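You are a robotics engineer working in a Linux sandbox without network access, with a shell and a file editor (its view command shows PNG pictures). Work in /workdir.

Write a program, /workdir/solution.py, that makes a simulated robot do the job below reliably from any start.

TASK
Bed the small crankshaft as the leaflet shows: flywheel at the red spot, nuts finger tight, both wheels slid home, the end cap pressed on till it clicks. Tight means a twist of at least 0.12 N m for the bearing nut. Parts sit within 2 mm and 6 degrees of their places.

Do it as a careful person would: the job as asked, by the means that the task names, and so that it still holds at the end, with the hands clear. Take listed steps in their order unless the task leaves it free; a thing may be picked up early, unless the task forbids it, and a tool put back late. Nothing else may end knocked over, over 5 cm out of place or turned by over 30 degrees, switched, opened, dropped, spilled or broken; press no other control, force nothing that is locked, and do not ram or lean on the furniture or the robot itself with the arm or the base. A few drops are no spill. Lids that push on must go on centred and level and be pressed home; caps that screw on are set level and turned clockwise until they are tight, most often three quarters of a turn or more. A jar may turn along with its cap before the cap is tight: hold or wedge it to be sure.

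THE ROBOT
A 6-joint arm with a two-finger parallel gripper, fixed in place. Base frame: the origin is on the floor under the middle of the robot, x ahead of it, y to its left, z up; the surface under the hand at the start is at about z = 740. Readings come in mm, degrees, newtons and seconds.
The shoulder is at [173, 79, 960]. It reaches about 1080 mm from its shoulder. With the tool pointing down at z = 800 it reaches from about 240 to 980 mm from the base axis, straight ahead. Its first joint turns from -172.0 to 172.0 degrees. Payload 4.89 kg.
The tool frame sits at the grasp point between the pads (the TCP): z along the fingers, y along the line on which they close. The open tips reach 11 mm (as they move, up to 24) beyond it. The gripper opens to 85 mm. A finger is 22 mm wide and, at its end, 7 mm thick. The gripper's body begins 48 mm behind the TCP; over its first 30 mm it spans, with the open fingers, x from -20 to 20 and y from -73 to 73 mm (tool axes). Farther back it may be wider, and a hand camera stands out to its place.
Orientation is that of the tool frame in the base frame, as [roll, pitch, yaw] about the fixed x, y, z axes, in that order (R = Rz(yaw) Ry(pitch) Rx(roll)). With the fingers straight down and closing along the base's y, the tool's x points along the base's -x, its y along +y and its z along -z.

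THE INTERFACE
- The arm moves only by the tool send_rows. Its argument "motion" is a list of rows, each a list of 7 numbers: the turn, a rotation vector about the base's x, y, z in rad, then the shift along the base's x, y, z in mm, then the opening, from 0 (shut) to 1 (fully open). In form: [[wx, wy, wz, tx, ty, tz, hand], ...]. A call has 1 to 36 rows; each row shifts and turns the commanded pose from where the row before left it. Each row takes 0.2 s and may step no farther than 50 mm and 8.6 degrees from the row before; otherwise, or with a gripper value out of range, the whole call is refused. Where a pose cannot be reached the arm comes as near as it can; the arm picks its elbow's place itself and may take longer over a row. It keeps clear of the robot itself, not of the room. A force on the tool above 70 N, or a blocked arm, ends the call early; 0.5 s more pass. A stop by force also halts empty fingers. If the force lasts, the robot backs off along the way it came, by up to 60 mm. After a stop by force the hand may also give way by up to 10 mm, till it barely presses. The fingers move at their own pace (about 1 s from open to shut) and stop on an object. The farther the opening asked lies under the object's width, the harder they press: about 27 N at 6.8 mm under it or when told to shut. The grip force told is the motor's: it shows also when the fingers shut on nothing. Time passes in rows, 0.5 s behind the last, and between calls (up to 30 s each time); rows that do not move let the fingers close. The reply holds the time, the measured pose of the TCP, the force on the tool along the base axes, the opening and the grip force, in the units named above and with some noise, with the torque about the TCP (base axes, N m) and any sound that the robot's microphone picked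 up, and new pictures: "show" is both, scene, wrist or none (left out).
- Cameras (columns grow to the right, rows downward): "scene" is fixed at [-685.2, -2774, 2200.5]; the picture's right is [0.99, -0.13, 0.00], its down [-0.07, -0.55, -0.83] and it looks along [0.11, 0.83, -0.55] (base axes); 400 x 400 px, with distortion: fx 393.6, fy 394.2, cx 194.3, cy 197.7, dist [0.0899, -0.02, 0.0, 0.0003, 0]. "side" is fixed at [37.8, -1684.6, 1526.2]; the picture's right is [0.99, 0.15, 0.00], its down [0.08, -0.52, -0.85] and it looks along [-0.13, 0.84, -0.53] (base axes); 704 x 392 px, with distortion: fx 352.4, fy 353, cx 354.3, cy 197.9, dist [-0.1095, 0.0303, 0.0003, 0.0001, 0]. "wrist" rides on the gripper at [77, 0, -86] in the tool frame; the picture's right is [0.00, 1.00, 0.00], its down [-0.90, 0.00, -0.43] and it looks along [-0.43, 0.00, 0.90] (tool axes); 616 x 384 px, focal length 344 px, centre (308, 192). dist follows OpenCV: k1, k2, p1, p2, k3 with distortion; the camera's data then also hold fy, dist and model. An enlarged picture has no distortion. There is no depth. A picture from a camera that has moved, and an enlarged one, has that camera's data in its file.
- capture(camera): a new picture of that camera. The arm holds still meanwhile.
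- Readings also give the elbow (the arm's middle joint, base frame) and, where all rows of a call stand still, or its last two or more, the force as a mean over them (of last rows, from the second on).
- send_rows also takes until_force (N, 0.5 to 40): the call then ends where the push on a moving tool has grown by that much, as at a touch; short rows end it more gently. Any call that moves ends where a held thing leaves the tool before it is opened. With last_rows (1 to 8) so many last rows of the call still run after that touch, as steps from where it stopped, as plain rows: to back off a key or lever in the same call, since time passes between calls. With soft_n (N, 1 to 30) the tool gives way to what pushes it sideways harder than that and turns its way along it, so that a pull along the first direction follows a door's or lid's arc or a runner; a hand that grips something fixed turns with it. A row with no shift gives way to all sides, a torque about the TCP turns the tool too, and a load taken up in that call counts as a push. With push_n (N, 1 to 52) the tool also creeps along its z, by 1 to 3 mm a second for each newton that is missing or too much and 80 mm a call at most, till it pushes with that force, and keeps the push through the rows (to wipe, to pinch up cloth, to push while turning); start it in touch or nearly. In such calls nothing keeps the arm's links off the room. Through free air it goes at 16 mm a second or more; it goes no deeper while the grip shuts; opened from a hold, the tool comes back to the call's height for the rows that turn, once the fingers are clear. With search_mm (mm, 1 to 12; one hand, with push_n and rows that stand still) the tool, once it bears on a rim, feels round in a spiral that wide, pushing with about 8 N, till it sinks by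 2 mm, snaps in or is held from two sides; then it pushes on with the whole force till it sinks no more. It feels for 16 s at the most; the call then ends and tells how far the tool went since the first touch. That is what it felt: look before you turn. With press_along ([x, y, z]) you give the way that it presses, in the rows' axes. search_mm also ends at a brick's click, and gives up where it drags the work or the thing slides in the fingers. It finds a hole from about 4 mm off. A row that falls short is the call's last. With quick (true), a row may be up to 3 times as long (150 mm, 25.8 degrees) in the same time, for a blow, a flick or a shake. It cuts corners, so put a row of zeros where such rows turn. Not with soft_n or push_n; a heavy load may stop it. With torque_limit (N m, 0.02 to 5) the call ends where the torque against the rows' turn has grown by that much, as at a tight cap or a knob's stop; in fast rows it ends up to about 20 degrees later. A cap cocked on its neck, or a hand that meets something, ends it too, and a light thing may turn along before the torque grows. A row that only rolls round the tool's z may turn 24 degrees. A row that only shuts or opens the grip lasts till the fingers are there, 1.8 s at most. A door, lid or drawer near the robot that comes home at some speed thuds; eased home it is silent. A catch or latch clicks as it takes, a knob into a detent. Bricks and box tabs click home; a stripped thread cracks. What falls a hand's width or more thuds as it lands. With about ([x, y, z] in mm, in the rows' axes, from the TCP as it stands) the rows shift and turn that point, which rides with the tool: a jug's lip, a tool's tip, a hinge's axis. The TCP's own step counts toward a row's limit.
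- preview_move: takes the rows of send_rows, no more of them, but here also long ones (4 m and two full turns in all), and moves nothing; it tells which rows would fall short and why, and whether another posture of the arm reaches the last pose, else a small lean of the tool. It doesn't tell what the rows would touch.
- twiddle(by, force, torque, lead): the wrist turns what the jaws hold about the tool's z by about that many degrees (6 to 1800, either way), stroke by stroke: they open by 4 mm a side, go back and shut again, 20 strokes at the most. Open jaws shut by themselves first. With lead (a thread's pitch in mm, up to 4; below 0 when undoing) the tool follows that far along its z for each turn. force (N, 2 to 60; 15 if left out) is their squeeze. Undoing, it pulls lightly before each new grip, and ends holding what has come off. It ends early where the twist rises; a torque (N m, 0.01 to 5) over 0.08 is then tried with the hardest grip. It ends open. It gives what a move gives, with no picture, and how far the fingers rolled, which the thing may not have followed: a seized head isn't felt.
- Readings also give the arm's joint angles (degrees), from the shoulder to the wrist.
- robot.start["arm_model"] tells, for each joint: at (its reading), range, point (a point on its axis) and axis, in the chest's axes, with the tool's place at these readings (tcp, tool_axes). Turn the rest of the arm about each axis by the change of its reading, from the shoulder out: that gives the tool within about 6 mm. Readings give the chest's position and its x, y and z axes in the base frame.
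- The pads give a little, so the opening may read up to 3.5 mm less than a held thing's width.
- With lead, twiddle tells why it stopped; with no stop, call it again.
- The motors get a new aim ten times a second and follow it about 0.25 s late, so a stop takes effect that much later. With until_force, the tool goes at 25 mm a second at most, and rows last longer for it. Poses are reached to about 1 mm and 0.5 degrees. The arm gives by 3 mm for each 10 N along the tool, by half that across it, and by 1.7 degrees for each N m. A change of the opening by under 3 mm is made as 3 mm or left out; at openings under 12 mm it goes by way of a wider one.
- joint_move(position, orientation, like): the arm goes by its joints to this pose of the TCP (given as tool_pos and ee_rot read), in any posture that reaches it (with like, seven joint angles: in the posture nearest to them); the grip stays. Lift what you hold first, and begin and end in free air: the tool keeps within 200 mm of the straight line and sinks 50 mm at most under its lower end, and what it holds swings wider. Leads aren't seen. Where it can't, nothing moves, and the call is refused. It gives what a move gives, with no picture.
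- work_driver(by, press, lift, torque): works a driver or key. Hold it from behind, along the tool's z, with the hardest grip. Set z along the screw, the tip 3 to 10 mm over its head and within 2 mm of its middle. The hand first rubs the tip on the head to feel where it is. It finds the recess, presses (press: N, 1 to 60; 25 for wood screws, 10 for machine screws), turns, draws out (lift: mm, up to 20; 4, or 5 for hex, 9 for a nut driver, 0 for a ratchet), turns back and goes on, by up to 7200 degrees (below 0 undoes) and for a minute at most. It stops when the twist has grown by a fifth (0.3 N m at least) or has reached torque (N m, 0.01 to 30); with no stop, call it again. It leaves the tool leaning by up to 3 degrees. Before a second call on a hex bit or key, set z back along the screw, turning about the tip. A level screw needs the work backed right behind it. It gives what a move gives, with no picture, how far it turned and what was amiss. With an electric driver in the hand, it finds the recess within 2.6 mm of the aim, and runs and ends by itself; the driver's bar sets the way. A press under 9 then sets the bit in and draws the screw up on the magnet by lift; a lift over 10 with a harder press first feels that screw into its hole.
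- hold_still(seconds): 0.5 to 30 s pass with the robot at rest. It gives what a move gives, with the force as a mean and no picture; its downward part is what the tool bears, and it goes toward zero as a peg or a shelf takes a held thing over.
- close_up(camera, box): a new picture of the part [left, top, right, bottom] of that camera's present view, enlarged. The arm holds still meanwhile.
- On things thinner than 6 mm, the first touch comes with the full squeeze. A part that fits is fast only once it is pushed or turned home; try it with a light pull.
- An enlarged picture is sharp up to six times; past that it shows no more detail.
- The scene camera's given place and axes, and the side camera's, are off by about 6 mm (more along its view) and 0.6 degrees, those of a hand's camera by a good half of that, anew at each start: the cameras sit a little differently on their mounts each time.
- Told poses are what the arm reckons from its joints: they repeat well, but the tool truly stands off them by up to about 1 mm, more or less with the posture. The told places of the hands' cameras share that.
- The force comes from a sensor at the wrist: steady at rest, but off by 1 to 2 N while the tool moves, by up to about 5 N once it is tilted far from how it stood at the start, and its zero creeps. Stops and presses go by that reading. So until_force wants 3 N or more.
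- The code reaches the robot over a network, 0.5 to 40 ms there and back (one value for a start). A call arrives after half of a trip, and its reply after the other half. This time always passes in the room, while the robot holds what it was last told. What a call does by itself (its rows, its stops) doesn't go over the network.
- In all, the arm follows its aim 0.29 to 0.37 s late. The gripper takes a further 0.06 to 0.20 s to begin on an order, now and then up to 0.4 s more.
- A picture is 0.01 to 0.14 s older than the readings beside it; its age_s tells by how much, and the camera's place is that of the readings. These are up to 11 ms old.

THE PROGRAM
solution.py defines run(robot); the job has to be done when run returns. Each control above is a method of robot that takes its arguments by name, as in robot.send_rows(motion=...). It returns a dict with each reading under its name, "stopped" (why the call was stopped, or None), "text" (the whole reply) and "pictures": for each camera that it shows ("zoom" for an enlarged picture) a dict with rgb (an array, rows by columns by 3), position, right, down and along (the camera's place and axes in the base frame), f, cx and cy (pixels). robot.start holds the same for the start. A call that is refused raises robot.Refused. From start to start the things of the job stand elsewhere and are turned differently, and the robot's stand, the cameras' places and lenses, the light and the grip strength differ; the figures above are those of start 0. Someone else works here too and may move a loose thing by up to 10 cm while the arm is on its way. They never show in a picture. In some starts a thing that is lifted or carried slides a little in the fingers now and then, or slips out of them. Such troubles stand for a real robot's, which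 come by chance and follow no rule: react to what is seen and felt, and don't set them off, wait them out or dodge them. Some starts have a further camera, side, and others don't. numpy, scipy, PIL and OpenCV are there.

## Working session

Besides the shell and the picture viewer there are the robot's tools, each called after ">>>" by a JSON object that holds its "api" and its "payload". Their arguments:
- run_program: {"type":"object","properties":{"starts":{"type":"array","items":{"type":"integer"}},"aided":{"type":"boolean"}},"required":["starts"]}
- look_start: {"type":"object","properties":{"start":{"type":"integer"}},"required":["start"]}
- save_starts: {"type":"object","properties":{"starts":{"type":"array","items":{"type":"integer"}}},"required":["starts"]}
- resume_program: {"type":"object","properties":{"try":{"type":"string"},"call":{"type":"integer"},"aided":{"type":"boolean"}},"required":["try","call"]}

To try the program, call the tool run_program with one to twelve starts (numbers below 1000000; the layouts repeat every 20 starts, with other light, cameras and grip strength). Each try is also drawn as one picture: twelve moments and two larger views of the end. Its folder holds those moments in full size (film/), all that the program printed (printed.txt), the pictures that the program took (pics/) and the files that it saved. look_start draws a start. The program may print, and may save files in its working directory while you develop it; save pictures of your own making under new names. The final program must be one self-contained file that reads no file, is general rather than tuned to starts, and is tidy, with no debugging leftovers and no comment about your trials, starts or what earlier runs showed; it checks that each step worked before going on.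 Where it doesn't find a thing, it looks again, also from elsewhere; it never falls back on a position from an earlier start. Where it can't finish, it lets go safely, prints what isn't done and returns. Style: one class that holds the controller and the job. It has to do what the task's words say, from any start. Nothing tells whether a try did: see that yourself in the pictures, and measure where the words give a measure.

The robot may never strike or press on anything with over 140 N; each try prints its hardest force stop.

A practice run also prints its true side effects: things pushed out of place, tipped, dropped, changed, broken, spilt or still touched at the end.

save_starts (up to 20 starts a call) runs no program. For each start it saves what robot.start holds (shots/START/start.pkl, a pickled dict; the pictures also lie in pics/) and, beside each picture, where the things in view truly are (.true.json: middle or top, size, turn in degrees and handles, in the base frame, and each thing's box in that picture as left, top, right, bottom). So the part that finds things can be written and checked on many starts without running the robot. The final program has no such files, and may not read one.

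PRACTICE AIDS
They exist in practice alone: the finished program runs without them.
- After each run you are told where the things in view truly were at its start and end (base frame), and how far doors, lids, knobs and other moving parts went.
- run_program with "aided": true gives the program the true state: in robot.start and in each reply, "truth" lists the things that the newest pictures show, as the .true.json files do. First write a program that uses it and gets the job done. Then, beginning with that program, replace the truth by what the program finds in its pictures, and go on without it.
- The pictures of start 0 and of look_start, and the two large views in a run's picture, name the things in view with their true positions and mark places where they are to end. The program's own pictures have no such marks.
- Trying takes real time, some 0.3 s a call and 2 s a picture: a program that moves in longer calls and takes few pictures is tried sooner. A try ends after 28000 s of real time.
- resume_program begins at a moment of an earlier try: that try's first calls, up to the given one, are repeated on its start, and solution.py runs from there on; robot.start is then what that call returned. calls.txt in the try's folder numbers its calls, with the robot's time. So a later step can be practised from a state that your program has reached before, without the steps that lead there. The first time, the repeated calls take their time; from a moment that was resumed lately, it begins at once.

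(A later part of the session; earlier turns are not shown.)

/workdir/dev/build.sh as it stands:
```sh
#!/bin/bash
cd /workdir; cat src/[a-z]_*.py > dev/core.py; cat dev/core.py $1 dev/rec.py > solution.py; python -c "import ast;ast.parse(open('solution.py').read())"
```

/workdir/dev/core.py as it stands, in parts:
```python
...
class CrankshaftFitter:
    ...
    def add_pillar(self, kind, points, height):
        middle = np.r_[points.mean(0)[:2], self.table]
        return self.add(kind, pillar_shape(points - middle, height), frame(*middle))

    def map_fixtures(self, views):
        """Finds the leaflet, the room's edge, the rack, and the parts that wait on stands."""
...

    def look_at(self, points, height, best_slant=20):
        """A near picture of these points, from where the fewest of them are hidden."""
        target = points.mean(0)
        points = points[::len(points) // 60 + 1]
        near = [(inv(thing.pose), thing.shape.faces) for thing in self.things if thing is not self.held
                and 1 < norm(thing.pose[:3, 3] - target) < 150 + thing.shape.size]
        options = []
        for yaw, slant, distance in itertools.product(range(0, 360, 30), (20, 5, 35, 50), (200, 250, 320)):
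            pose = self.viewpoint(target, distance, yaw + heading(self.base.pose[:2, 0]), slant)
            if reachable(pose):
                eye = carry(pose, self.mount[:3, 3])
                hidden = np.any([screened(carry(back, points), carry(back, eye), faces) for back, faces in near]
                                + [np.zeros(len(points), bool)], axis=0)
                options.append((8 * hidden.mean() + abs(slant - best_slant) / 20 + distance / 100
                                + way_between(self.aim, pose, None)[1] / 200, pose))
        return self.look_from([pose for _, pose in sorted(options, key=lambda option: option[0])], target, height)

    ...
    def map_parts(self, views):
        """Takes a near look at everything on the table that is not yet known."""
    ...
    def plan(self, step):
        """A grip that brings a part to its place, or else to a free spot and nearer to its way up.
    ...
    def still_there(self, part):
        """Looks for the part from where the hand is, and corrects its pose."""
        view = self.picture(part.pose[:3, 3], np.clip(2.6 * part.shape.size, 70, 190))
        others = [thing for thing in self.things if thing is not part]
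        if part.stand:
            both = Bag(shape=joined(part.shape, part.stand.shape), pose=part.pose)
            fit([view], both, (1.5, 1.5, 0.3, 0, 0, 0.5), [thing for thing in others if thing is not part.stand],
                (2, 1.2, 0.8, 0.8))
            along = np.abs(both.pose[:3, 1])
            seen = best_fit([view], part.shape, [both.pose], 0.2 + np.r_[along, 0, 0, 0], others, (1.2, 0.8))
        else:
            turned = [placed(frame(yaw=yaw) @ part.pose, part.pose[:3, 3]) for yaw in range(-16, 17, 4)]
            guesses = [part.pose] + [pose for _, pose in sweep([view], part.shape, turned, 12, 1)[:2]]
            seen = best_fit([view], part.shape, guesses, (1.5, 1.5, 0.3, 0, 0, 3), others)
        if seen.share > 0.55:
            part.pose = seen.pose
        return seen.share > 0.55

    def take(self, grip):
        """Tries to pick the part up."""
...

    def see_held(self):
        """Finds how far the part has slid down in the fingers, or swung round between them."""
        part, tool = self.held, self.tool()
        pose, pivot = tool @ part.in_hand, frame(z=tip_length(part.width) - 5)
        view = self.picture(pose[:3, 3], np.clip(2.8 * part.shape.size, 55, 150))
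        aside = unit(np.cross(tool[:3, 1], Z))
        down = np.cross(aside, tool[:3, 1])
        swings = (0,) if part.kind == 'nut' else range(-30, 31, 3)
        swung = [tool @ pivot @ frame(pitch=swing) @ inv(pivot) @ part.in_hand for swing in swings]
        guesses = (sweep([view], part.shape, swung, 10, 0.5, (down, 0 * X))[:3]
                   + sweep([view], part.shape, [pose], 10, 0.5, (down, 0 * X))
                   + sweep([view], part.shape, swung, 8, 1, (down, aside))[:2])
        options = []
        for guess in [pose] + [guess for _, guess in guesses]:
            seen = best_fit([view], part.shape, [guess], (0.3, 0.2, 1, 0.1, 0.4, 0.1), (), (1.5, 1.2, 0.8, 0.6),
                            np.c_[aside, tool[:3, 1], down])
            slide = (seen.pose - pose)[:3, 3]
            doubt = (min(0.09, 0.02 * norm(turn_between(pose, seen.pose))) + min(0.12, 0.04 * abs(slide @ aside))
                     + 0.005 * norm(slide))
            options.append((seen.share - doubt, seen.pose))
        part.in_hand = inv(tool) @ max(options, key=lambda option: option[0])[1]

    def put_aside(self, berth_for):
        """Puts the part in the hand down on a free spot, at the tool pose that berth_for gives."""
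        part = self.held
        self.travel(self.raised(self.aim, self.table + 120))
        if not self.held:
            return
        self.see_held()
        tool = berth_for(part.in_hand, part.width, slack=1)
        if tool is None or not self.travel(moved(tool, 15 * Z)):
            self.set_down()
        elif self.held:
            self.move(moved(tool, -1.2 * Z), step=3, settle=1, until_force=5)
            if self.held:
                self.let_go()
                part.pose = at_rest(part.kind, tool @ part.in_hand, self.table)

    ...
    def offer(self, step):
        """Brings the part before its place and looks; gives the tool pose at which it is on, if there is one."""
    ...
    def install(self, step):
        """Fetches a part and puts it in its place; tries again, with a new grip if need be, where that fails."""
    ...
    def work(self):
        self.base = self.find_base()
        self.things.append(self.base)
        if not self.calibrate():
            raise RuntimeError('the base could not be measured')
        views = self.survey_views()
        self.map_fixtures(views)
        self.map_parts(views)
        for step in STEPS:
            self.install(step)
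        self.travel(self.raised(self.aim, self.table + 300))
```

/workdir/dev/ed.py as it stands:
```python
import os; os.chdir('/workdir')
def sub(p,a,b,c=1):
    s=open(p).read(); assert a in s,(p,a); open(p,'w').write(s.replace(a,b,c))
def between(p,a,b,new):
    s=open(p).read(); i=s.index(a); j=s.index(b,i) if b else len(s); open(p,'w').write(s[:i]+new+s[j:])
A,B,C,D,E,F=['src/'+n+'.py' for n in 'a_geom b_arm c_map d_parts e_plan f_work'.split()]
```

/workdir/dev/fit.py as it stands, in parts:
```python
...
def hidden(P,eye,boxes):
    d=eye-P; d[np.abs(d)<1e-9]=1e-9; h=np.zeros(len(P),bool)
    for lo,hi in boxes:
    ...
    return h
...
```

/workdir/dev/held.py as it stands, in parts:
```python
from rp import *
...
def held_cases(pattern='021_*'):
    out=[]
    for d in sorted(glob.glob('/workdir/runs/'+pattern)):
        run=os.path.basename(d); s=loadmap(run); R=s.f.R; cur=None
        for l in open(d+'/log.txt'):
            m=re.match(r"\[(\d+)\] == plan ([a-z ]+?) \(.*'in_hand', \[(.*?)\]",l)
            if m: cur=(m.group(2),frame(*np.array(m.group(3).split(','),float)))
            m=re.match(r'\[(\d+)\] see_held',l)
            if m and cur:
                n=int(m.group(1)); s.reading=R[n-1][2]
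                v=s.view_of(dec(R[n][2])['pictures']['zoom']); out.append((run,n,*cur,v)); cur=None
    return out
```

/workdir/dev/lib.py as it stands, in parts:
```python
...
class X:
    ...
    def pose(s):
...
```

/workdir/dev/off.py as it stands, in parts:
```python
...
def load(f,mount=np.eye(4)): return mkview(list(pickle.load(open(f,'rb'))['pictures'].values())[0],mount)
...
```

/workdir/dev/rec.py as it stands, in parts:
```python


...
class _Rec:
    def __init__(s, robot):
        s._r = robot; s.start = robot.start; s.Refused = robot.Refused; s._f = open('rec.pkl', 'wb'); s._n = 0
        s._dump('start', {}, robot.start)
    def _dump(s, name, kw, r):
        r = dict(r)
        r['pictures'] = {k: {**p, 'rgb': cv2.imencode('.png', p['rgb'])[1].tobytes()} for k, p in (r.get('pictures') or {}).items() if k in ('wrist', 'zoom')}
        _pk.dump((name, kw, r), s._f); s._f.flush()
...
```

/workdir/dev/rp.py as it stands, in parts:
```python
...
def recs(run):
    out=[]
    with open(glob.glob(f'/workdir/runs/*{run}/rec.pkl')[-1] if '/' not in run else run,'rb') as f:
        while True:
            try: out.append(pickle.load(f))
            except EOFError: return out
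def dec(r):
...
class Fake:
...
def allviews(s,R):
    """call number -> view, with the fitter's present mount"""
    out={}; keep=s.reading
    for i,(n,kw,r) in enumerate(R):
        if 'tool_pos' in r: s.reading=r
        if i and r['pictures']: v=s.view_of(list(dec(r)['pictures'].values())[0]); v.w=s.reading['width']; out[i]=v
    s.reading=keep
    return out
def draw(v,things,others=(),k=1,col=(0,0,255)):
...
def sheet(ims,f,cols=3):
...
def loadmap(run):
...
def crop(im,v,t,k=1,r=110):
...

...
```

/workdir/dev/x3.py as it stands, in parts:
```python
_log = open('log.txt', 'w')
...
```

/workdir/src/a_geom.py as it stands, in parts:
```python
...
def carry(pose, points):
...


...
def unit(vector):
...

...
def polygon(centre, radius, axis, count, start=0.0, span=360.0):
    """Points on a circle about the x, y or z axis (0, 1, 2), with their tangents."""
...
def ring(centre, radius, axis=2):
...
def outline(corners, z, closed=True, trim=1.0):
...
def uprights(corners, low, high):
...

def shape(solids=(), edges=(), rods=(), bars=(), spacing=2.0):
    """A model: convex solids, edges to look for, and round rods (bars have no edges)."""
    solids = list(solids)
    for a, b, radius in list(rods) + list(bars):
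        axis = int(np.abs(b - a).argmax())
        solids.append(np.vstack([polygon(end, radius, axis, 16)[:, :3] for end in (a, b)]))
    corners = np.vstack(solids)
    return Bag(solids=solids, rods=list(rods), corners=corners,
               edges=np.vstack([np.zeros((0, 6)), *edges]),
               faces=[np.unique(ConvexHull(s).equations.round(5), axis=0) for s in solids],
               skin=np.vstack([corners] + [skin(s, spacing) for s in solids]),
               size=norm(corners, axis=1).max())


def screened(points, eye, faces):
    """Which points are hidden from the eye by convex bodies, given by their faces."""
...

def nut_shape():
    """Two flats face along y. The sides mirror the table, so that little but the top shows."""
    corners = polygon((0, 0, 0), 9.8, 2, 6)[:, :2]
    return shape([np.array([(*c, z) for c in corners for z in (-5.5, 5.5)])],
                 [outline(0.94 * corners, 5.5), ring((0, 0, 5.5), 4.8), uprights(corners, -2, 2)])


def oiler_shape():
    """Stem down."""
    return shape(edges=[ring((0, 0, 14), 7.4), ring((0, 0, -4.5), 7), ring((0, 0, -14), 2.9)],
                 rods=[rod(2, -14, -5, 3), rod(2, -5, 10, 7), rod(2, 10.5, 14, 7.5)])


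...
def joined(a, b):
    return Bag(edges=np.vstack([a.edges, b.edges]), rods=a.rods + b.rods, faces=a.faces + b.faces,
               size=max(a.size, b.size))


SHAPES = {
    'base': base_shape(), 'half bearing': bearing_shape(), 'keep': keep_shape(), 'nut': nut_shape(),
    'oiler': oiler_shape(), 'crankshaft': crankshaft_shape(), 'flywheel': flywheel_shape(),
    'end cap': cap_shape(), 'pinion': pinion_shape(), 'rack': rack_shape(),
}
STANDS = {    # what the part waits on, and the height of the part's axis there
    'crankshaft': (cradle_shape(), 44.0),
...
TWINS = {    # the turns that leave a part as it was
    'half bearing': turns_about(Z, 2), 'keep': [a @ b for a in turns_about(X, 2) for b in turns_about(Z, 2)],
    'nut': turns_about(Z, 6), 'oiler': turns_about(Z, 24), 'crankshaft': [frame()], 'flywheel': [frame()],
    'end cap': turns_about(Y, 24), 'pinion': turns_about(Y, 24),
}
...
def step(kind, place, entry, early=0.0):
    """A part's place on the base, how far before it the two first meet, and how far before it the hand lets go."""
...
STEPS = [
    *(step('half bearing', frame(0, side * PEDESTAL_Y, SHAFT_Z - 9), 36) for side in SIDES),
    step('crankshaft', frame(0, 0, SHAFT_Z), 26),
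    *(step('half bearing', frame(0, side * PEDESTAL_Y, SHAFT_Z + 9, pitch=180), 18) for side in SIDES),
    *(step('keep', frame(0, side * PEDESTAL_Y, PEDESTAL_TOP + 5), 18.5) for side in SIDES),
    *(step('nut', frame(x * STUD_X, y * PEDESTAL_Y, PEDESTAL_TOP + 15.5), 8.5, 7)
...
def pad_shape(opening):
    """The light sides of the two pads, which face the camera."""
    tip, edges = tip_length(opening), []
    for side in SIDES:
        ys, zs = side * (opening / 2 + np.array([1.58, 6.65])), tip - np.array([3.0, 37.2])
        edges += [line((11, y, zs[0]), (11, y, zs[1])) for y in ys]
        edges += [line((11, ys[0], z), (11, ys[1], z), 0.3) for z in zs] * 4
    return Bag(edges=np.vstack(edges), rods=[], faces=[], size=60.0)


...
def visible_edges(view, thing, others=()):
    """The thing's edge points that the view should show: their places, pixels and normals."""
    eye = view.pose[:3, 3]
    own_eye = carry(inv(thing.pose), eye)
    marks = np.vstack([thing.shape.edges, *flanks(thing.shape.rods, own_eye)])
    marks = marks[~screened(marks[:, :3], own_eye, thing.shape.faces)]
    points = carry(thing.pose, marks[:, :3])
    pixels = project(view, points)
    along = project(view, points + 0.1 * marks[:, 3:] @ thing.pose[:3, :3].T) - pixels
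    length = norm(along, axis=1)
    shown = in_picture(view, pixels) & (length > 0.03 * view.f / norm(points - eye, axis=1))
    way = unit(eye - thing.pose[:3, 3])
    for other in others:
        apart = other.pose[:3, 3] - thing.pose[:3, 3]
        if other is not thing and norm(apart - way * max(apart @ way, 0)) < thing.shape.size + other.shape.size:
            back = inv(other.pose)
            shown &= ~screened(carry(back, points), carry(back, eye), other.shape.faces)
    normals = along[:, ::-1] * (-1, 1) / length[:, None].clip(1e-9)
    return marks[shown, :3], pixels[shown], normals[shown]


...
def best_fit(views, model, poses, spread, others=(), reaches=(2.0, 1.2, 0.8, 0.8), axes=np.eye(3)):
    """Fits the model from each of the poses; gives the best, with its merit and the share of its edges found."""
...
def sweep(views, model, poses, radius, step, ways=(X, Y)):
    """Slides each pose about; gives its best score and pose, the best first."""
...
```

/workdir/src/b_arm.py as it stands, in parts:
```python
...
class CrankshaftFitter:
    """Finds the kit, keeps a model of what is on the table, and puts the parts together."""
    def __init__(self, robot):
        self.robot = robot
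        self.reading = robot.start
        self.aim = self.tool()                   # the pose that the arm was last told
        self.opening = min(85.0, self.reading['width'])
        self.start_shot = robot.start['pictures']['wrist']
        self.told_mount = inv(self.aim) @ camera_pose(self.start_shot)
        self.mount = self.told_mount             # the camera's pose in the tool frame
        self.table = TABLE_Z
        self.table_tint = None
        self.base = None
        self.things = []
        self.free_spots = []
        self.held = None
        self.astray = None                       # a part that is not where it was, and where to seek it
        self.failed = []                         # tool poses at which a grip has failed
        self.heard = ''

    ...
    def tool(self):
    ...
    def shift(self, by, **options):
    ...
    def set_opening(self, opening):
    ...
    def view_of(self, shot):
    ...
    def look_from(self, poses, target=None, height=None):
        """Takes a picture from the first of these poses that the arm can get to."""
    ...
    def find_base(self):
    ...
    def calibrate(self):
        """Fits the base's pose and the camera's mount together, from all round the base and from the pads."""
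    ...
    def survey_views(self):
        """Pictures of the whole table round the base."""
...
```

```bash
cd /workdir/dev && python - <<'E'
exec(open('ed.py').read())
between(A,'def nut_shape','def oiler_shape','''def nut_shape(chamfer=0.0):
    """Two flats face along y. The chamfers count as part of the faces unless they are in shade."""
    corners = polygon((0, 0, 0), 9.8, 2, 6)[:, :2]
    edges = [uprights(corners, -5.5, 5.5)]
    for z in (-5.5, 5.5):
        edges += [outline(corners * (1 - chamfer / 8.5), z), ring((0, 0, z), 4.45 + 0.7 * chamfer)]
    return shape([np.array([(*c, z) for c in corners for z in (-5.5, 5.5)])], edges, mirrors=True)


''')
sub(A,'''def shape(solids=(), edges=(), rods=(), bars=(), spacing=2.0):
    """A model: convex solids, edges to look for, and round rods (bars have no edges)."""''','''def shape(solids=(), edges=(), rods=(), bars=(), spacing=2.0, mirrors=False):
    """A model: convex solids, edges to look for, and round rods (bars have no edges).

    Of a thing whose sides mirror the table, only the edges of the top are looked for.
    """''')
sub(A,"return Bag(solids=solids, rods=list(rods), corners=corners,","return Bag(solids=solids, rods=list(rods), corners=corners, mirrors=mirrors,")
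sub(A,"size=max(a.size, b.size))","size=max(a.size, b.size), mirrors=False)")
sub(A,"faces=[], size=60.0)","faces=[], size=60.0, mirrors=False)")
sub(A,'''    marks = marks[~screened(marks[:, :3], own_eye, thing.shape.faces)]
''','''    if thing.shape.mirrors:
        heights = marks[:, :3] @ thing.pose[2, :3]
        marks = marks[heights > heights.max() - 1.6]
    marks = marks[~screened(marks[:, :3], own_eye, thing.shape.faces)]
''')
E
cat > t20.py <<'E'
from held import *
C=[c for c in held_cases('023_*') if c[2]=='nut' and abs(c[3][0,3])<0.1 and abs(c[3][2,2])>.99][::2]
ims=[]
for run,n,kind,ih,v in C:
    r=[]
    for ch in (0,.25,.5):
        sh=nut_shape(ch)
        p=sweep([v],sh,[v.tool@ih],6,.5,(Z,0*X))[0][1]
        t=best_fit([v],sh,[p],(.5,.3,2,.1,.1,.1),reaches=(1.5,1.2,.8,.6,.6),axes=v.tool)
        r+=[*(inv(v.tool)@t.pose-ih)[[0,2],3],t.share]
    print(run,n,np.array(r)); ims.append(crop(draw(v,[t]),v,t))
sheet(ims,'a.png',8)
E
python t20.py
```

```text
023_start80 231 [ 0.11 -1.24  0.85 -0.05 -1.61  0.82 -0.06 -1.9   0.97]
023_start80 276 [ 0.14 -0.51  0.79  0.07 -0.84  0.71 -0.04 -1.16  1.  ]
023_start81 257 [ 0.17  0.44  0.72 -0.35  0.21  0.84  0.17 -0.4   1.  ]
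023_start81 385 [-0.3  -6.24  0.67 -0.27 -6.45  0.68 -0.79 -6.05  0.95]
023_start81 649 [ 0.1   0.33  0.74 -0.36 -0.06  0.84  0.15 -0.63  1.  ]
023_start82 228 [-0.34 -0.63  0.81  0.   -1.44  0.92 -0.39 -1.48  0.92]
023_start82 274 [0.19 1.24 0.82 0.02 0.88 0.87 0.15 0.41 0.97]
023_start87 225 [ 0.1  -0.3   0.67 -0.52 -0.5   0.92 -0.12 -0.89  0.97]
023_start87 269 [ 0.34  0.95  0.68 -0.34  0.68  0.84  0.17  0.24  1.  ]
023_start88 251 [ 0.23 -0.74  0.69 -0.41 -0.82  0.97  0.24 -1.51  1.  ]
023_start88 557 [ 0.39  0.61  0.67 -0.17  0.37  1.    0.46 -0.38  1.  ]
023_start91 273 [ 0.09 -0.    0.81  0.03 -0.3   0.76 -0.06 -0.71  1.  ]
023_start91 393 [ 0.04 -1.57  0.86  0.03 -1.86  0.79 -0.14 -2.25  1.  ]
023_start93 245 [ 0.17 -0.24  0.75  0.07 -0.59  0.66 -0.06 -0.85  1.  ]
023_start93 328 [ 0.29  0.34  0.75 -0.34  0.17  0.84  0.31 -0.63  1.  ]
023_start96 288 [ 0.04 -3.06  0.81 -0.41 -3.66  0.76 -0.1  -3.83  1.  ]
023_start96 360 [ 0.38  0.87  0.83 -0.36  0.74  0.87  0.2   0.17  1.  ]
023_start97 235 [ 0.31  0.56  0.76 -0.46  0.44  0.89  0.07 -0.03  1.  ]
023_start97 294 [ 0.27 -0.29  0.81 -0.42 -0.44  0.89  0.08 -0.92  1.  ]
023_start99 262 [ 0.3   0.8   0.64 -0.44  0.68  0.89  0.25 -0.05  1.  ]
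```

View /workdir/dev/a.png

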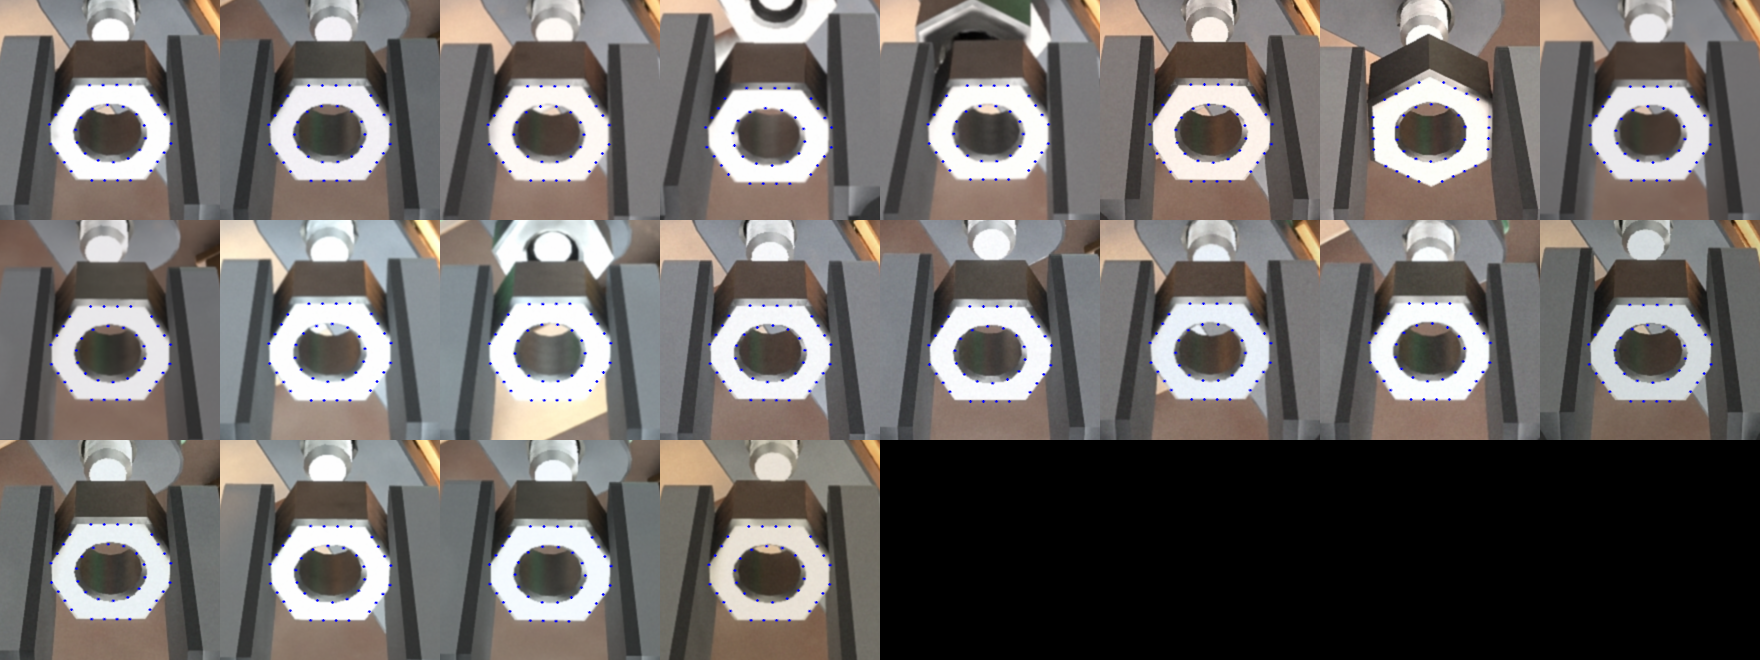

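```bash
cd /workdir/dev && python - <<'E'
exec(open('ed.py').read())
sub(A,"STANDS = {    # what the part","HELD_SHAPES = {**SHAPES, 'nut': nut_shape(0.5)}\nSTANDS = {    # what the part")
s=open(F).read(); i=s.index('    def see_held'); j=s.index('    def put_aside')
t=s[i:j].replace("part, tool = self.held, self.tool()","part, model, tool = self.held, HELD_SHAPES[self.held.kind], self.tool()").replace("[view], part.shape,","[view], model,")
open(F,'w').write(s[:i]+t+s[j:])
E
cat > t25.py <<'E'
from rp import *
for d in sorted(glob.glob('/workdir/runs/0[12]*')):
    if not os.path.exists(d+'/rec.pkl'): continue
    try: R=recs(d+'/rec.pkl')
    except Exception as e: continue
    for i,(n,kw,r) in enumerate(R):
        if 'left the tool' in str(r.get('stopped')):
            L=[l for l in open(d+'/log.txt') if l.startswith('[') and int(l[1:l.index(']')])<=i and 'plan' in l] if os.path.exists(d+'/log.txt') else []
            m=np.array(kw['motion'])[:,3:6].sum(0).round()
            print(os.path.basename(d),i,len(R),L[-1][:60].strip() if L else '',np.round(r['tool_pos']),m,r['stopped'][:12])
E
python t25.py
```

```text
019_start60 69 445 [62] == plan half bearing ([-111.5, 100.8, 8.7, 124.6, 0.0, [447. -38. 820.] [-0.  0. 55.] stopped in r
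019_start60 118 445 [108] == plan half bearing ([124.9, 414.0, 8.6, 121.5, 0.0, [633. 123. 898.] [-124. -364.    0.] stopped in r
019_start60 136 445 [126] == plan half bearing ([25.6, 180.7, 8.0, -15.8, -0.0, [465.  68. 839.] [-90.  18.   0.] stopped in r
019_start60 247 445 [239] == plan half bearing ([-116.0, 208.0, 9.0, -45.0, -0.0 [444.  69. 909.] [ 0.  0. 80.] stopped in r
021_start62 302 483 [294] == plan nut ([-165.8, -197.1, 5.7, -29.9, -0.0, 0.0], [587.  42. 901.] [ 0.  0. 80.] stopped in r
021_start62 319 483 [312] == plan nut ([-165.0, -193.3, 5.6, -30.9, -0.0, 0.0], [586.  45. 822.] [-0. -0. 55.] stopped in r
021_start66 245 458 [238] == plan nut ([144.4, 139.6, 5.7, 2.7, -0.0, 0.0], 'cos [704.   0. 820.] [-0. -0. 55.] stopped in r
021_start70 71 453 [62] == plan half bearing ([-24.3, 220.7, 8.8, 0.1, -0.0, 0. [319. 508. 820.] [-0. -0. 55.] stopped in r
021_start74 189 436 [181] == plan keep ([-188.5, 180.0, 4.5, 151.1, 0.0, 0.0], ' [422. -58. 900.] [ 0.  0. 80.] stopped in r
021_start74 332 436 [323] == plan nut ([71.7, 95.4, 5.7, 59.5, 0.0, -0.0], 'cost [ 682. -144.  901.] [ 0.  0. 80.] stopped in r
021_start78 250 467 [243] == plan nut ([187.3, 20.3, 5.7, 52.9, -0.0, -0.0], 'co [748. -70. 821.] [-0. -0. 55.] stopped in r
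021_start79 215 371 [206] == plan nut ([176.3, 141.0, 5.7, 17.3, -0.0, -0.0], 'c [ 643. -130.  901.] [-204. -191.    0.] stopped in r
021_start79 231 371 [223] == plan nut ([183.9, -72.0, 5.6, 5.3, -0.0, -0.0], 'co [ 844. -161.  900.] [ 0.  0. 80.] stopped in r
023_start89 126 161 [116] == plan crankshaft ([120.4, 0.2, 43.4, -0.0, -0.0, -0. [ 595. -510.  833.] [ 0.  0. 36.] stopped in r
023_start93 140 568 [130] == plan half bearing ([-35.4, 211.7, 8.2, -32.5, -0.0, [575. -79. 828.] [ 0.  0. 55.] stopped in r
023_start96 98 519 [86] == plan half bearing ([74.0, -52.8, 8.3, 86.6, -0.0, -0 [ 451. -290.  909.] [-246. -248.    0.] stopped in r
023_start96 119 519 [106] == plan half bearing ([44.3, 172.6, 8.3, -24.4, -0.0, [393. 331. 808.] [-322.  177.  -55.] stopped in r
023_start96 317 519 [309] == plan nut ([191.6, 104.2, 5.6, 10.1, -0.0, -0.0], 'c [801. 116. 901.] [ 0.  0. 80.] stopped in r
023_start97 327 362 [319] == plan nut ([-164.0, -248.0, 5.5, 15.0, -0.0, -0.0], [ 397. -340.  901.] [ 0.  0. 80.] stopped in r
```

```bash
cd /workdir/dev && grep -n "flywheel" -A8 ../runs/023_start80/log.txt | cut -c1-150 | head -24; python - <<'E'
from rp import *
s=loadmap('023_start80'); R=s.f.R
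print([ (t['name'],t['size']) for t in R[0][2]['truth']])
E
```

```text
135:[363] == plan flywheel ([4.9, -224.6, 61.9, 0.1, -0.0, 0.0], 'cost 0.2', 'in_hand', [0.0, 0.0, 54.0, 180.0, -0.0, 180.0], 28) 
136-[366] still_there True [0.5, 0.5, -0.0, -0.2, 0.0, -0.1]
137-[372] take None   [6.1, -260.5, 115.7]
138-[376] see_held [0.2 0.3 0.6] [-0.  0.  0.] w 15.5
139-[377] base_in_view [0.0, 0.2, -0.2, -0.0]
140-[377] offer [0.7, -90.1, 129.6, -180.0, 0.0, -180.0]
141-[381] slide_on True off [0.2 0.5 0.2] F [-0. -3. -6.] calls 4 None
142-[389] push_home None   [0.4, -124.1, 93.5]
143-[392] base_in_view [-0.1, -0.0, 0.5, -0.1]
[('small crankshaft', [47.0, 28.0, 202.0]), ('half bearing', [28.0, 33.0, 18.0]), ('half bearing', [28.0, 33.0, 18.0]), ('bearing keep', [78.0, 22.0, 10.0]), ('wick oiler', [16.0, 16.0, 28.0]), ('half bearing', [28.0, 33.0, 18.0]), ('half bearing', [28.0, 33.0, 18.0]), ('bearing keep', [78.0, 22.0, 10.0]), ('wick oiler', [16.0, 16.0, 28.0]), ('flywheel', [100.0, 100.0, 24.0]), ('road pinion', [36.0, 36.0, 24.0]), ('bearing nut', [17.0, 20.0, 11.0]), ('bearing nut', [17.0, 20.0, 11.0]), ('end cap', [22.0, 22.0, 20.0])]
```

View /workdir/start0/pics/000_side.png

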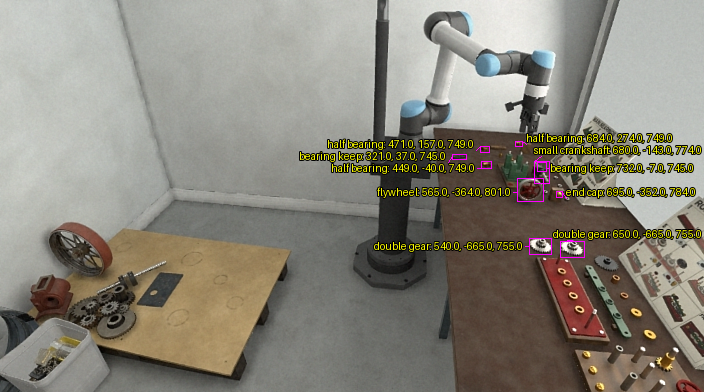

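```bash
cd /workdir/dev && python - <<'E'
exec(open('ed.py').read())
sub(D,'''    def look_at(self, points, height, best_slant=20):
        """A near picture of these points, from where the fewest of them are hidden."""''','''    def look_at(self, points, height, best_slant=20, earlier=()):
        """A near picture of these points, from where few of them are hidden and unlike the earlier views."""''')
sub(D,'''                options.append((8 * hidden.mean() + abs(slant - best_slant) / 20 + distance / 100
''','''                alike = sum(max(0, unit(eye - target) @ unit(view.pose[:3, 3] - target) - 0.75) for view in earlier)
                options.append((8 * hidden.mean() + 16 * alike + abs(slant - best_slant) / 20 + distance / 100
''')
sub(B,"        self.free_spots = []\n","        self.free_spots = []\n        self.first_views = []                    # pictures of the table before anything was taken\n")
sub(F,'''        views = self.survey_views()
        self.map_fixtures(views)
        self.map_parts(views)
''','''        self.first_views = self.survey_views()
        self.map_fixtures(self.first_views)
        self.map_parts(self.first_views)
''')
E
cat > x5.py <<'E'


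# ---- dev: drop parts on purpose and record how they land
def _truth(s, kind, before):
    name = {'crankshaft':'small crankshaft','keep':'bearing keep','nut':'bearing nut','oiler':'wick oiler','pinion':'road pinion'}.get(kind, kind)
    return name
def run(robot):
    s = CrankshaftFitter(robot); seed = int(abs(robot.start['tool_pos'][0] * 10)); rng = np.random.default_rng(seed)
    s.base = s.find_base(); s.things.append(s.base); s.calibrate()
    s.first_views = s.survey_views(); s.map_fixtures(s.first_views); s.map_parts(s.first_views)
    send = s.send; left = [None]; known = {}
    def dsend(rows, **o):
        if s.held and left[0] is not None:
            k = left[0]; left[0] -= len(rows)
            if k < len(rows):
                w = min(85, s.held.width + 14) / 85; left[0] = None
                rows = rows[:max(k, 0)] + [r[:6] + [w] for r in rows[max(k, 0):max(k, 0) + 3]] + [[0.0] * 6 + [w]] * 3
                send(rows, **o); send([[0.0] * 6 + [0.0]]); return 'dropped'
        return send(rows, **o)
    s.send = dsend
    def truths(n0):
        return [t for _, _, r in robot._log[n0:] for t in r.get('truth', [])]
    def drop(step):
        try:
            grip, aside = s.plan(step)
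            if grip is None or aside: return
            left[0] = int(rng.integers(4, 17)); s.take(grip)
            if s.held: s.offer(step)
            if s.held: left[0] = 0; s.shift(1 * Z, settle=3)
            left[0] = None
            if not s.astray: return
            point = s.astray[1]; s.astray = None
            s.shift(60 * Z); s.set_opening(85); n0 = robot._n
            calls = []
            for old in s.first_views:
                if s.look_from([old.tool]): calls.append(robot._n)
            name = _truth(s, step.kind, None)
            seen = {tuple(t['centre']): t for t in truths(n0) if t['name'] == name}
            mapped = [t.pose[:3, 3] for t in s.things if t.kind == step.kind] + known.setdefault(name, [])
            new = [t for c, t in seen.items() if all(norm(np.array(c) - m) > 12 for m in mapped)]
            if not new: print(step.kind, 'GONE'); return
            t = new[-1]; c = np.array(t['centre'], float); known[name].append(c)
            size = SHAPES[step.kind].size; pts = c + np.random.default_rng(0).normal(size=(60, 3)) * size / 3 * (1, 1, .3); pts -= pts.mean(0) - c
            views, near = [], []
            for slant in (15, 40, 40):
                v = s.look_at(pts, max(70, 2.8 * size), slant, views)
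                if v: views.append(v); near.append(robot._n)
            _pk.dump(dict(kind=step.kind, point=point, truth=t, calls=calls, near=near, mount=s.mount, tint=s.table_tint, first=first, old=old_parts,
                          things=s.things), open(f'case{n0}.pk', 'wb'))
            print(step.kind, carry(inv(s.base.pose), c).round().tolist(), t['tilt'], [z - 740 for z in t['foot_top_z']], end='; ')
            s.add_pillar('unknown', c + polygon((0, 0, 0), 0.85 * size, 2, 12)[:, :3], t['foot_top_z'][1] - 740)
        except RuntimeError as e: print(e)
    first = [i for i, (n, _, _) in enumerate(robot._log) if n == 'capture'][-len(s.first_views):]
    old_parts = [(t.kind, t.pose.copy()) for t in s.things if t.kind in TWINS]
    try:
        if seed % 2:
            for k in (0, 1): s.install(STEPS[k])
            order = (2, 13, 14, 15, 3, 4, 5, 6, 7, 11)
        else:
            for k in (0, 1, 2, 3, 5): s.install(STEPS[k])
            order = (13, 14, 15, 4, 6, 7, 8, 9, 11, 12)
        for k in order: drop(STEPS[k])
    except RuntimeError as e: print(e)
    robot._log.clear()
E
python - <<'E'
s=open('/workdir/dev/rec.py').read()
s=s.replace("s._n = 0\n","s._n = 0; s._log = []\n").replace("        r = dict(r)\n","        r = dict(r); s._log.append((name, kw, {'truth': r.get('truth', [])}))\n")
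open('/workdir/dev/rec.py','w').write(s)
E
bash build.sh dev/x5.py
```

```text
(no output)
```

>>> {"api": "run_program", "payload": {"starts": [0,1,2,3,4,5,6,7], "aided": true}}

```text
start 0: the program ran to its end; ended at 726 s after 464 calls; force stops 0; side effects: none; picture: runs/024_start0/film.png
truly, at the start (base frame, mm): small crankshaft middle [680.0, -143.0, 774.0], turned 180.0 degrees; half bearing middle [684.0, 274.0, 749.0], turned -148.0 degrees; bearing keep middle [732.0, -7.0, 745.0], turned -84.0 degrees; half bearing middle [449.0, -40.0, 749.0], turned 35.0 degrees; half bearing middle [471.0, 157.0, 749.0], turned -65.0 degrees; bearing keep middle [321.0, 37.0, 745.0], turned 30.0 degrees; flywheel middle [565.0, -364.0, 801.0], turned 90.0 degrees; bearing nut middle [671.0, -274.0, 745.0], turned 97.0 degrees; bearing nut middle [758.0, -205.0, 745.0], turned -59.0 degrees; end cap middle [695.0, -352.0, 784.0], turned 90.0 degrees; double gear middle [540.0, -665.0, 755.0], turned -90.0 degrees; double gear middle [650.0, -665.0, 755.0], turned -90.0 degrees
truly, at the end (base frame, mm): 
crankshaft [105.0, -3.0, 42.0] 90 [16.0, 67.0]; flywheel [-0.0, -292.0, 12.0] 180 [0.0, 24.0]; end cap [41.0, -213.0, 11.0] 90 [-4.0, 26.0]; pinion [-5.0, 138.0, 18.0] 21 [-3.0, 38.0]; half bearing GONE
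half bearing GONE
keep GONE
keep GONE
nut GONE
oiler GONE

start 1: the program ran to its end; ended at 858 s after 513 calls; force stops 0; side effects: none; picture: runs/024_start1/film.png
truly, at the start (base frame, mm): small crankshaft middle [780.0, -143.0, 774.0], turned 180.0 degrees; half bearing middle [698.0, 44.0, 749.0], turned -99.0 degrees; bearing keep middle [844.0, 26.0, 745.0], turned 65.0 degrees; wick oiler middle [726.0, -90.0, 754.0], turned -21.0 degrees; half bearing middle [791.0, 252.0, 749.0], turned -85.0 degrees; half bearing middle [559.0, 148.0, 749.0], turned -72.0 degrees; bearing keep middle [873.0, 129.0, 745.0], turned -28.0 degrees; wick oiler middle [552.0, 23.0, 754.0], turned 114.0 degrees; flywheel middle [665.0, -364.0, 801.0], turned 90.0 degrees; road pinion middle [790.0, 185.0, 784.0], turned -90.0 degrees; bearing nut middle [752.0, 71.0, 745.0], turned 150.0 degrees; bearing nut middle [830.0, -88.0, 745.0], turned 86.0 degrees; bearing nut middle [853.0, -151.0, 745.0], turned 52.0 degrees; bearing nut middle [758.0, -319.0, 745.0], turned -62.0 degrees; end cap middle [795.0, -352.0, 784.0], turned 90.0 degrees
truly, at the end (base frame, mm): small crankshaft middle [780.0, -142.0, 774.0], turned 0.0 degrees; half bearing middle [660.0, -190.0, 806.0], turned -90.0 degrees; half bearing middle [660.0, -90.0, 824.0], turned -90.0 degrees; bearing keep middle [853.0, 40.0, 745.0], turned 64.0 degrees; wick oiler middle [726.0, -90.0, 754.0], turned -21.0 degrees; half bearing middle [660.0, -90.0, 806.0], turned -90.0 degrees; half bearing middle [558.0, 149.0, 749.0], turned -71.0 degrees; bearing keep middle [798.0, 51.0, 745.0], turned 30.0 degrees; wick oiler middle [574.0, -36.0, 747.0], turned 13.0 degrees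; flywheel middle [664.0, -277.0, 757.0], turned -90.0 degrees; road pinion middle [660.0, -5.0, 758.0], turned 19.0 degrees; bearing nut middle [830.0, -88.0, 745.0], turned 86.0 degrees; end cap middle [704.0, -328.0, 751.0], turned 0.0 degrees
crankshaft [120.0, -2.0, 35.0] 90 [8.0, 59.0]; flywheel [4.0, -137.0, 18.0] 11 [-4.0, 38.0]; end cap [44.0, -188.0, 12.0] 90 [-4.0, 26.0]; pinion [-0.0, 135.0, 19.0] 90 [-3.0, 39.0]; half bearing [-103.0, 289.0, 10.0] 180 [0.0, 18.0]; half bearing [-0.0, 50.0, 85.0] 180 [75.0, 93.0]; keep [154.0, 177.0, 13.0] 10 [0.0, 23.0]; keep [137.0, 191.0, 6.0] 0 [0.0, 10.0]; nut [91.0, 211.0, 6.0] 0 [0.0, 11.0]; oiler [-86.0, 104.0, 8.0] 87 [-4.0, 18.0];

start 2: the program ran to its end; ended at 633 s after 417 calls; force stops 0; side effects: none; picture: runs/024_start2/film.png
truly, at the start (base frame, mm): 
truly, at the end (base frame, mm): 
flywheel [-11.0, -165.0, 49.0] 111 [-16.0, 115.0]; pinion GONE
keep GONE
nut GONE
nut GONE
nut GONE
oiler GONE

start 3: the program ran to its end; ended at 731 s after 485 calls; force stops 0; side effects: none; picture: runs/024_start3/film.png
truly, at the start (base frame, mm): 
truly, at the end (base frame, mm): small crankshaft middle [640.0, 225.0, 805.0], turned 45.0 degrees; half bearing middle [672.0, 191.0, 806.0], turned 135.0 degrees; half bearing middle [601.0, 262.0, 824.0], turned -45.0 degrees; bearing keep middle [667.0, 301.0, 751.0], turned 114.0 degrees; wick oiler middle [523.0, 244.0, 754.0], turned -106.0 degrees; half bearing middle [601.0, 262.0, 806.0], turned -45.0 degrees; half bearing middle [494.0, 412.0, 749.0], turned -31.0 degrees; bearing keep middle [604.0, 259.0, 853.0], turned -132.0 degrees; wick oiler middle [408.0, 254.0, 747.0], turned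 -138.0 degrees; flywheel middle [722.0, 134.0, 787.0], turned -51.0 degrees; road pinion middle [530.0, 428.0, 755.0], turned 98.0 degrees; bearing nut middle [561.0, 392.0, 745.0], turned -151.0 degrees
crankshaft GONE
flywheel GONE
end cap GONE
pinion GONE
half bearing [30.0, 232.0, 9.0] 180 [0.0, 18.0]; half bearing [-1.0, 50.0, 84.0] 180 [75.0, 93.0]; keep [74.0, 31.0, 11.0] 90 [0.0, 22.0]; keep [-1.0, 46.0, 113.0] 30 [103.0, 124.0]; nut [-27.0, -50.0, 116.0] 0 [110.0, 121.0]; oiler [-143.0, 181.0, 7.0] 87 [-3.0, 17.0];

start 4: the program ran to its end; ended at 771 s after 476 calls; force stops 0; side effects: none; picture: runs/024_start4/film.png
truly, at the start (base frame, mm): 
truly, at the end (base frame, mm): 
flywheel GONE
end cap GONE
pinion GONE
half bearing [-0.0, 50.0, 85.0] 180 [75.0, 93.0]; keep GONE
nut GONE
nut GONE
nut GONE

start 5: the program ran to its end; ended at 748 s after 493 calls; force stops 0; side effects: none; picture: runs/024_start5/film.png
truly, at the start (base frame, mm): 
truly, at the end (base frame, mm): 
flywheel GONE
end cap GONE
pinion GONE
half bearing GONE
keep GONE
nut GONE
nut GONE
nut GONE
oiler GONE

start 6: the program ran to its end; ended at 694 s after 455 calls; force stops 0; side effects: none; picture: runs/024_start6/film.png
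truly, at the start (base frame, mm): 
truly, at the end (base frame, mm): 
flywheel GONE
end cap GONE
pinion GONE
keep GONE
nut GONE
nut GONE
nut GONE
oiler GONE

start 7: the program ran to its end; ended at 697 s after 434 calls; force stops 0; side effects: none; picture: runs/024_start7/film.png
truly, at the start (base frame, mm): small crankshaft middle [780.0, -193.0, 774.0], turned -180.0 degrees; half bearing middle [967.0, 104.0, 749.0], turned -147.0 degrees; half bearing middle [619.0, -25.0, 749.0], turned -60.0 degrees; bearing keep middle [778.0, 62.0, 745.0], turned 46.0 degrees; half bearing middle [400.0, 30.0, 749.0], turned 122.0 degrees; half bearing middle [635.0, 73.0, 749.0], turned -123.0 degrees; bearing keep middle [713.0, 213.0, 745.0], turned -87.0 degrees; flywheel middle [665.0, -414.0, 801.0], turned 90.0 degrees; bearing nut middle [815.0, -8.0, 745.0], turned 140.0 degrees; bearing nut middle [834.0, -186.0, 745.0], turned -53.0 degrees; bearing nut middle [782.0, -411.0, 745.0], turned -85.0 degrees; end cap middle [795.0, -402.0, 784.0], turned 90.0 degrees
truly, at the end (base frame, mm): 
crankshaft [119.0, -2.0, 34.0] 90 [9.0, 58.0]; flywheel [-8.0, -170.0, 50.0] 111 [-12.0, 111.0]; pinion [127.0, 336.0, 12.0] 0 [0.0, 24.0]; half bearing [-1.0, -50.0, 84.0] 180 [75.0, 93.0]; half bearing GONE
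keep GONE
keep GONE
nut GONE
oiler GONE
```

```bash
cd /workdir/dev && python - <<'E'
from rp import *
R=recs('024_start5')
for i in range(195,260):
    n,kw,r=R[i]
    if r['pictures'] or r.get('stopped'): print(i,n,r.get('stopped'),len(r.get('truth',[])),[t['name'][-5:] for t in r.get('truth',[])][:20])
E
```

```text
195 close_up None 0 []
198 close_up None 0 []
210 capture None 0 []
212 capture None 0 []
214 capture None 0 []
216 capture None 0 []
218 capture None 0 []
220 capture None 0 []
222 capture None 0 []
224 capture None 0 []
226 capture None 0 []
229 close_up None 0 []
239 close_up None 0 []
240 close_up None 0 []
246 capture None 0 []
248 capture None 0 []
251 capture None 0 []
254 capture None 0 []
256 capture None 0 []
258 capture None 0 []
```

View /workdir/runs/024_start5/film.png

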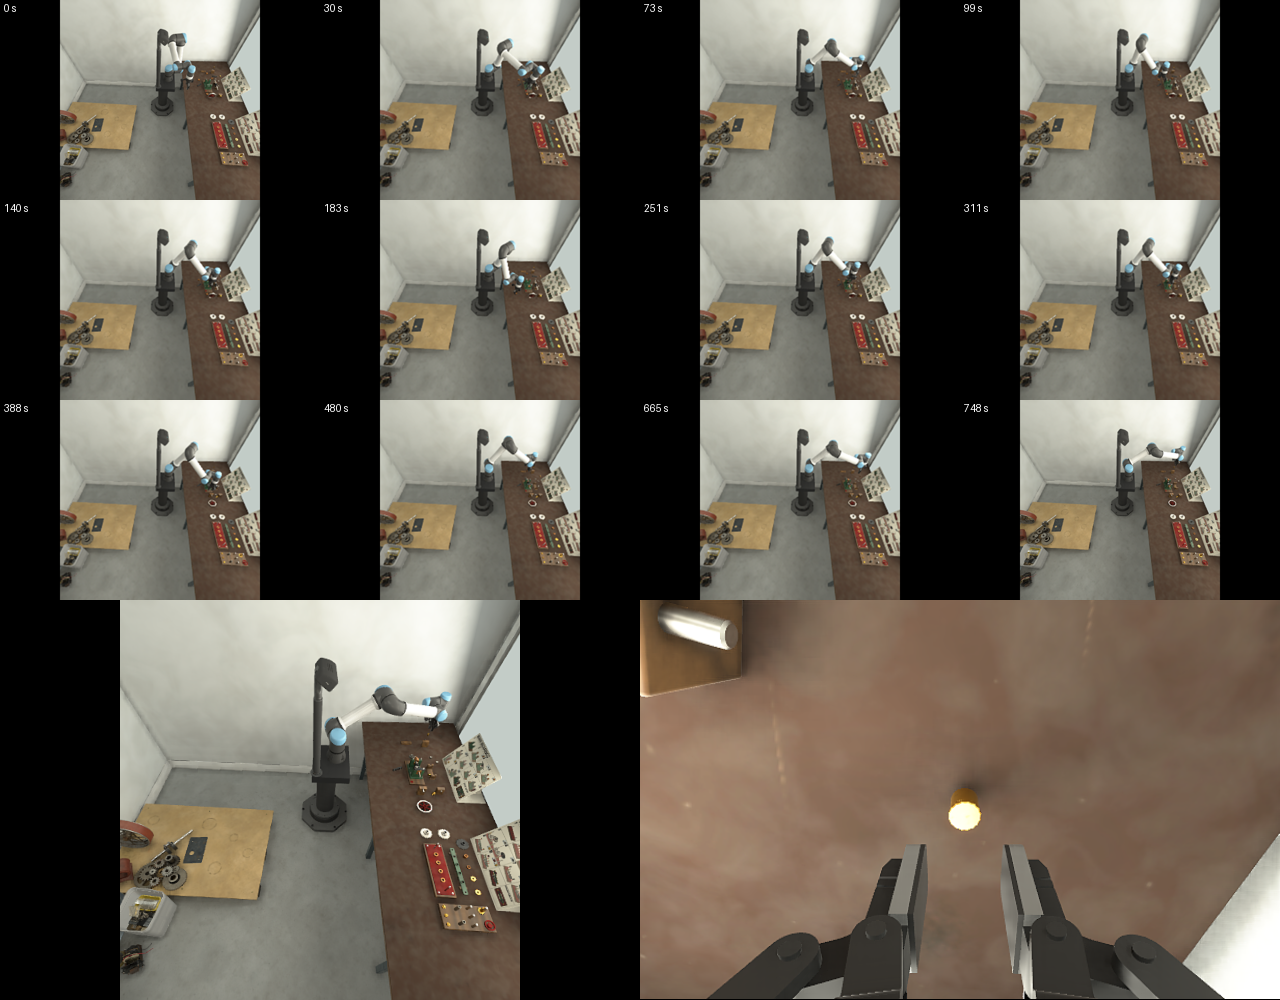

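```bash
cd /workdir/dev && cat > cases.py <<'E'
from rp import *
def cases(pat='024_*'):
    for d in sorted(glob.glob('/workdir/runs/'+pat)):
        fs=sorted(glob.glob(d+'/case*.pk'))
        if not fs: continue
        f=Fake(d+'/rec.pkl'); R=f.R
        for p in fs:
            c=Bag(**pickle.load(open(p,'rb'))); s=CrankshaftFitter(f); s.mount=c.mount; s.table_tint=c.tint; s.things=c.things; s.base=s.things[0]; s.table=s.base.pose[2,3]
            for t in s.things:
                if t.kind in SHAPES: t.shape=SHAPES[t.kind]
            def view(i):
                s.reading=next(r for _,_,r in R[i::-1] if 'tool_pos' in r); return s.view_of(list(dec(R[i][2])['pictures'].values())[0])
            c.view=view; c.name=os.path.basename(d)[4:]+':'+os.path.basename(p)[4:-3]+' '+c.kind; c.s=s
            yield c
E
python - <<'E'
from cases import *
ims=[]
for c in cases():
    if c.kind in('flywheel','pinion','crankshaft','keep','end cap') and len(ims)<20:
        im=np.uint8(c.view(c.near[1]).image)[:,90:526].copy(); cv2.putText(im,c.name,(5,15),0,.5,(0,255,255)); ims.append(cv2.resize(im,None,fx=.85,fy=.85))
sheet(ims,'a.png',5)
E
```

```text
(no output)
```

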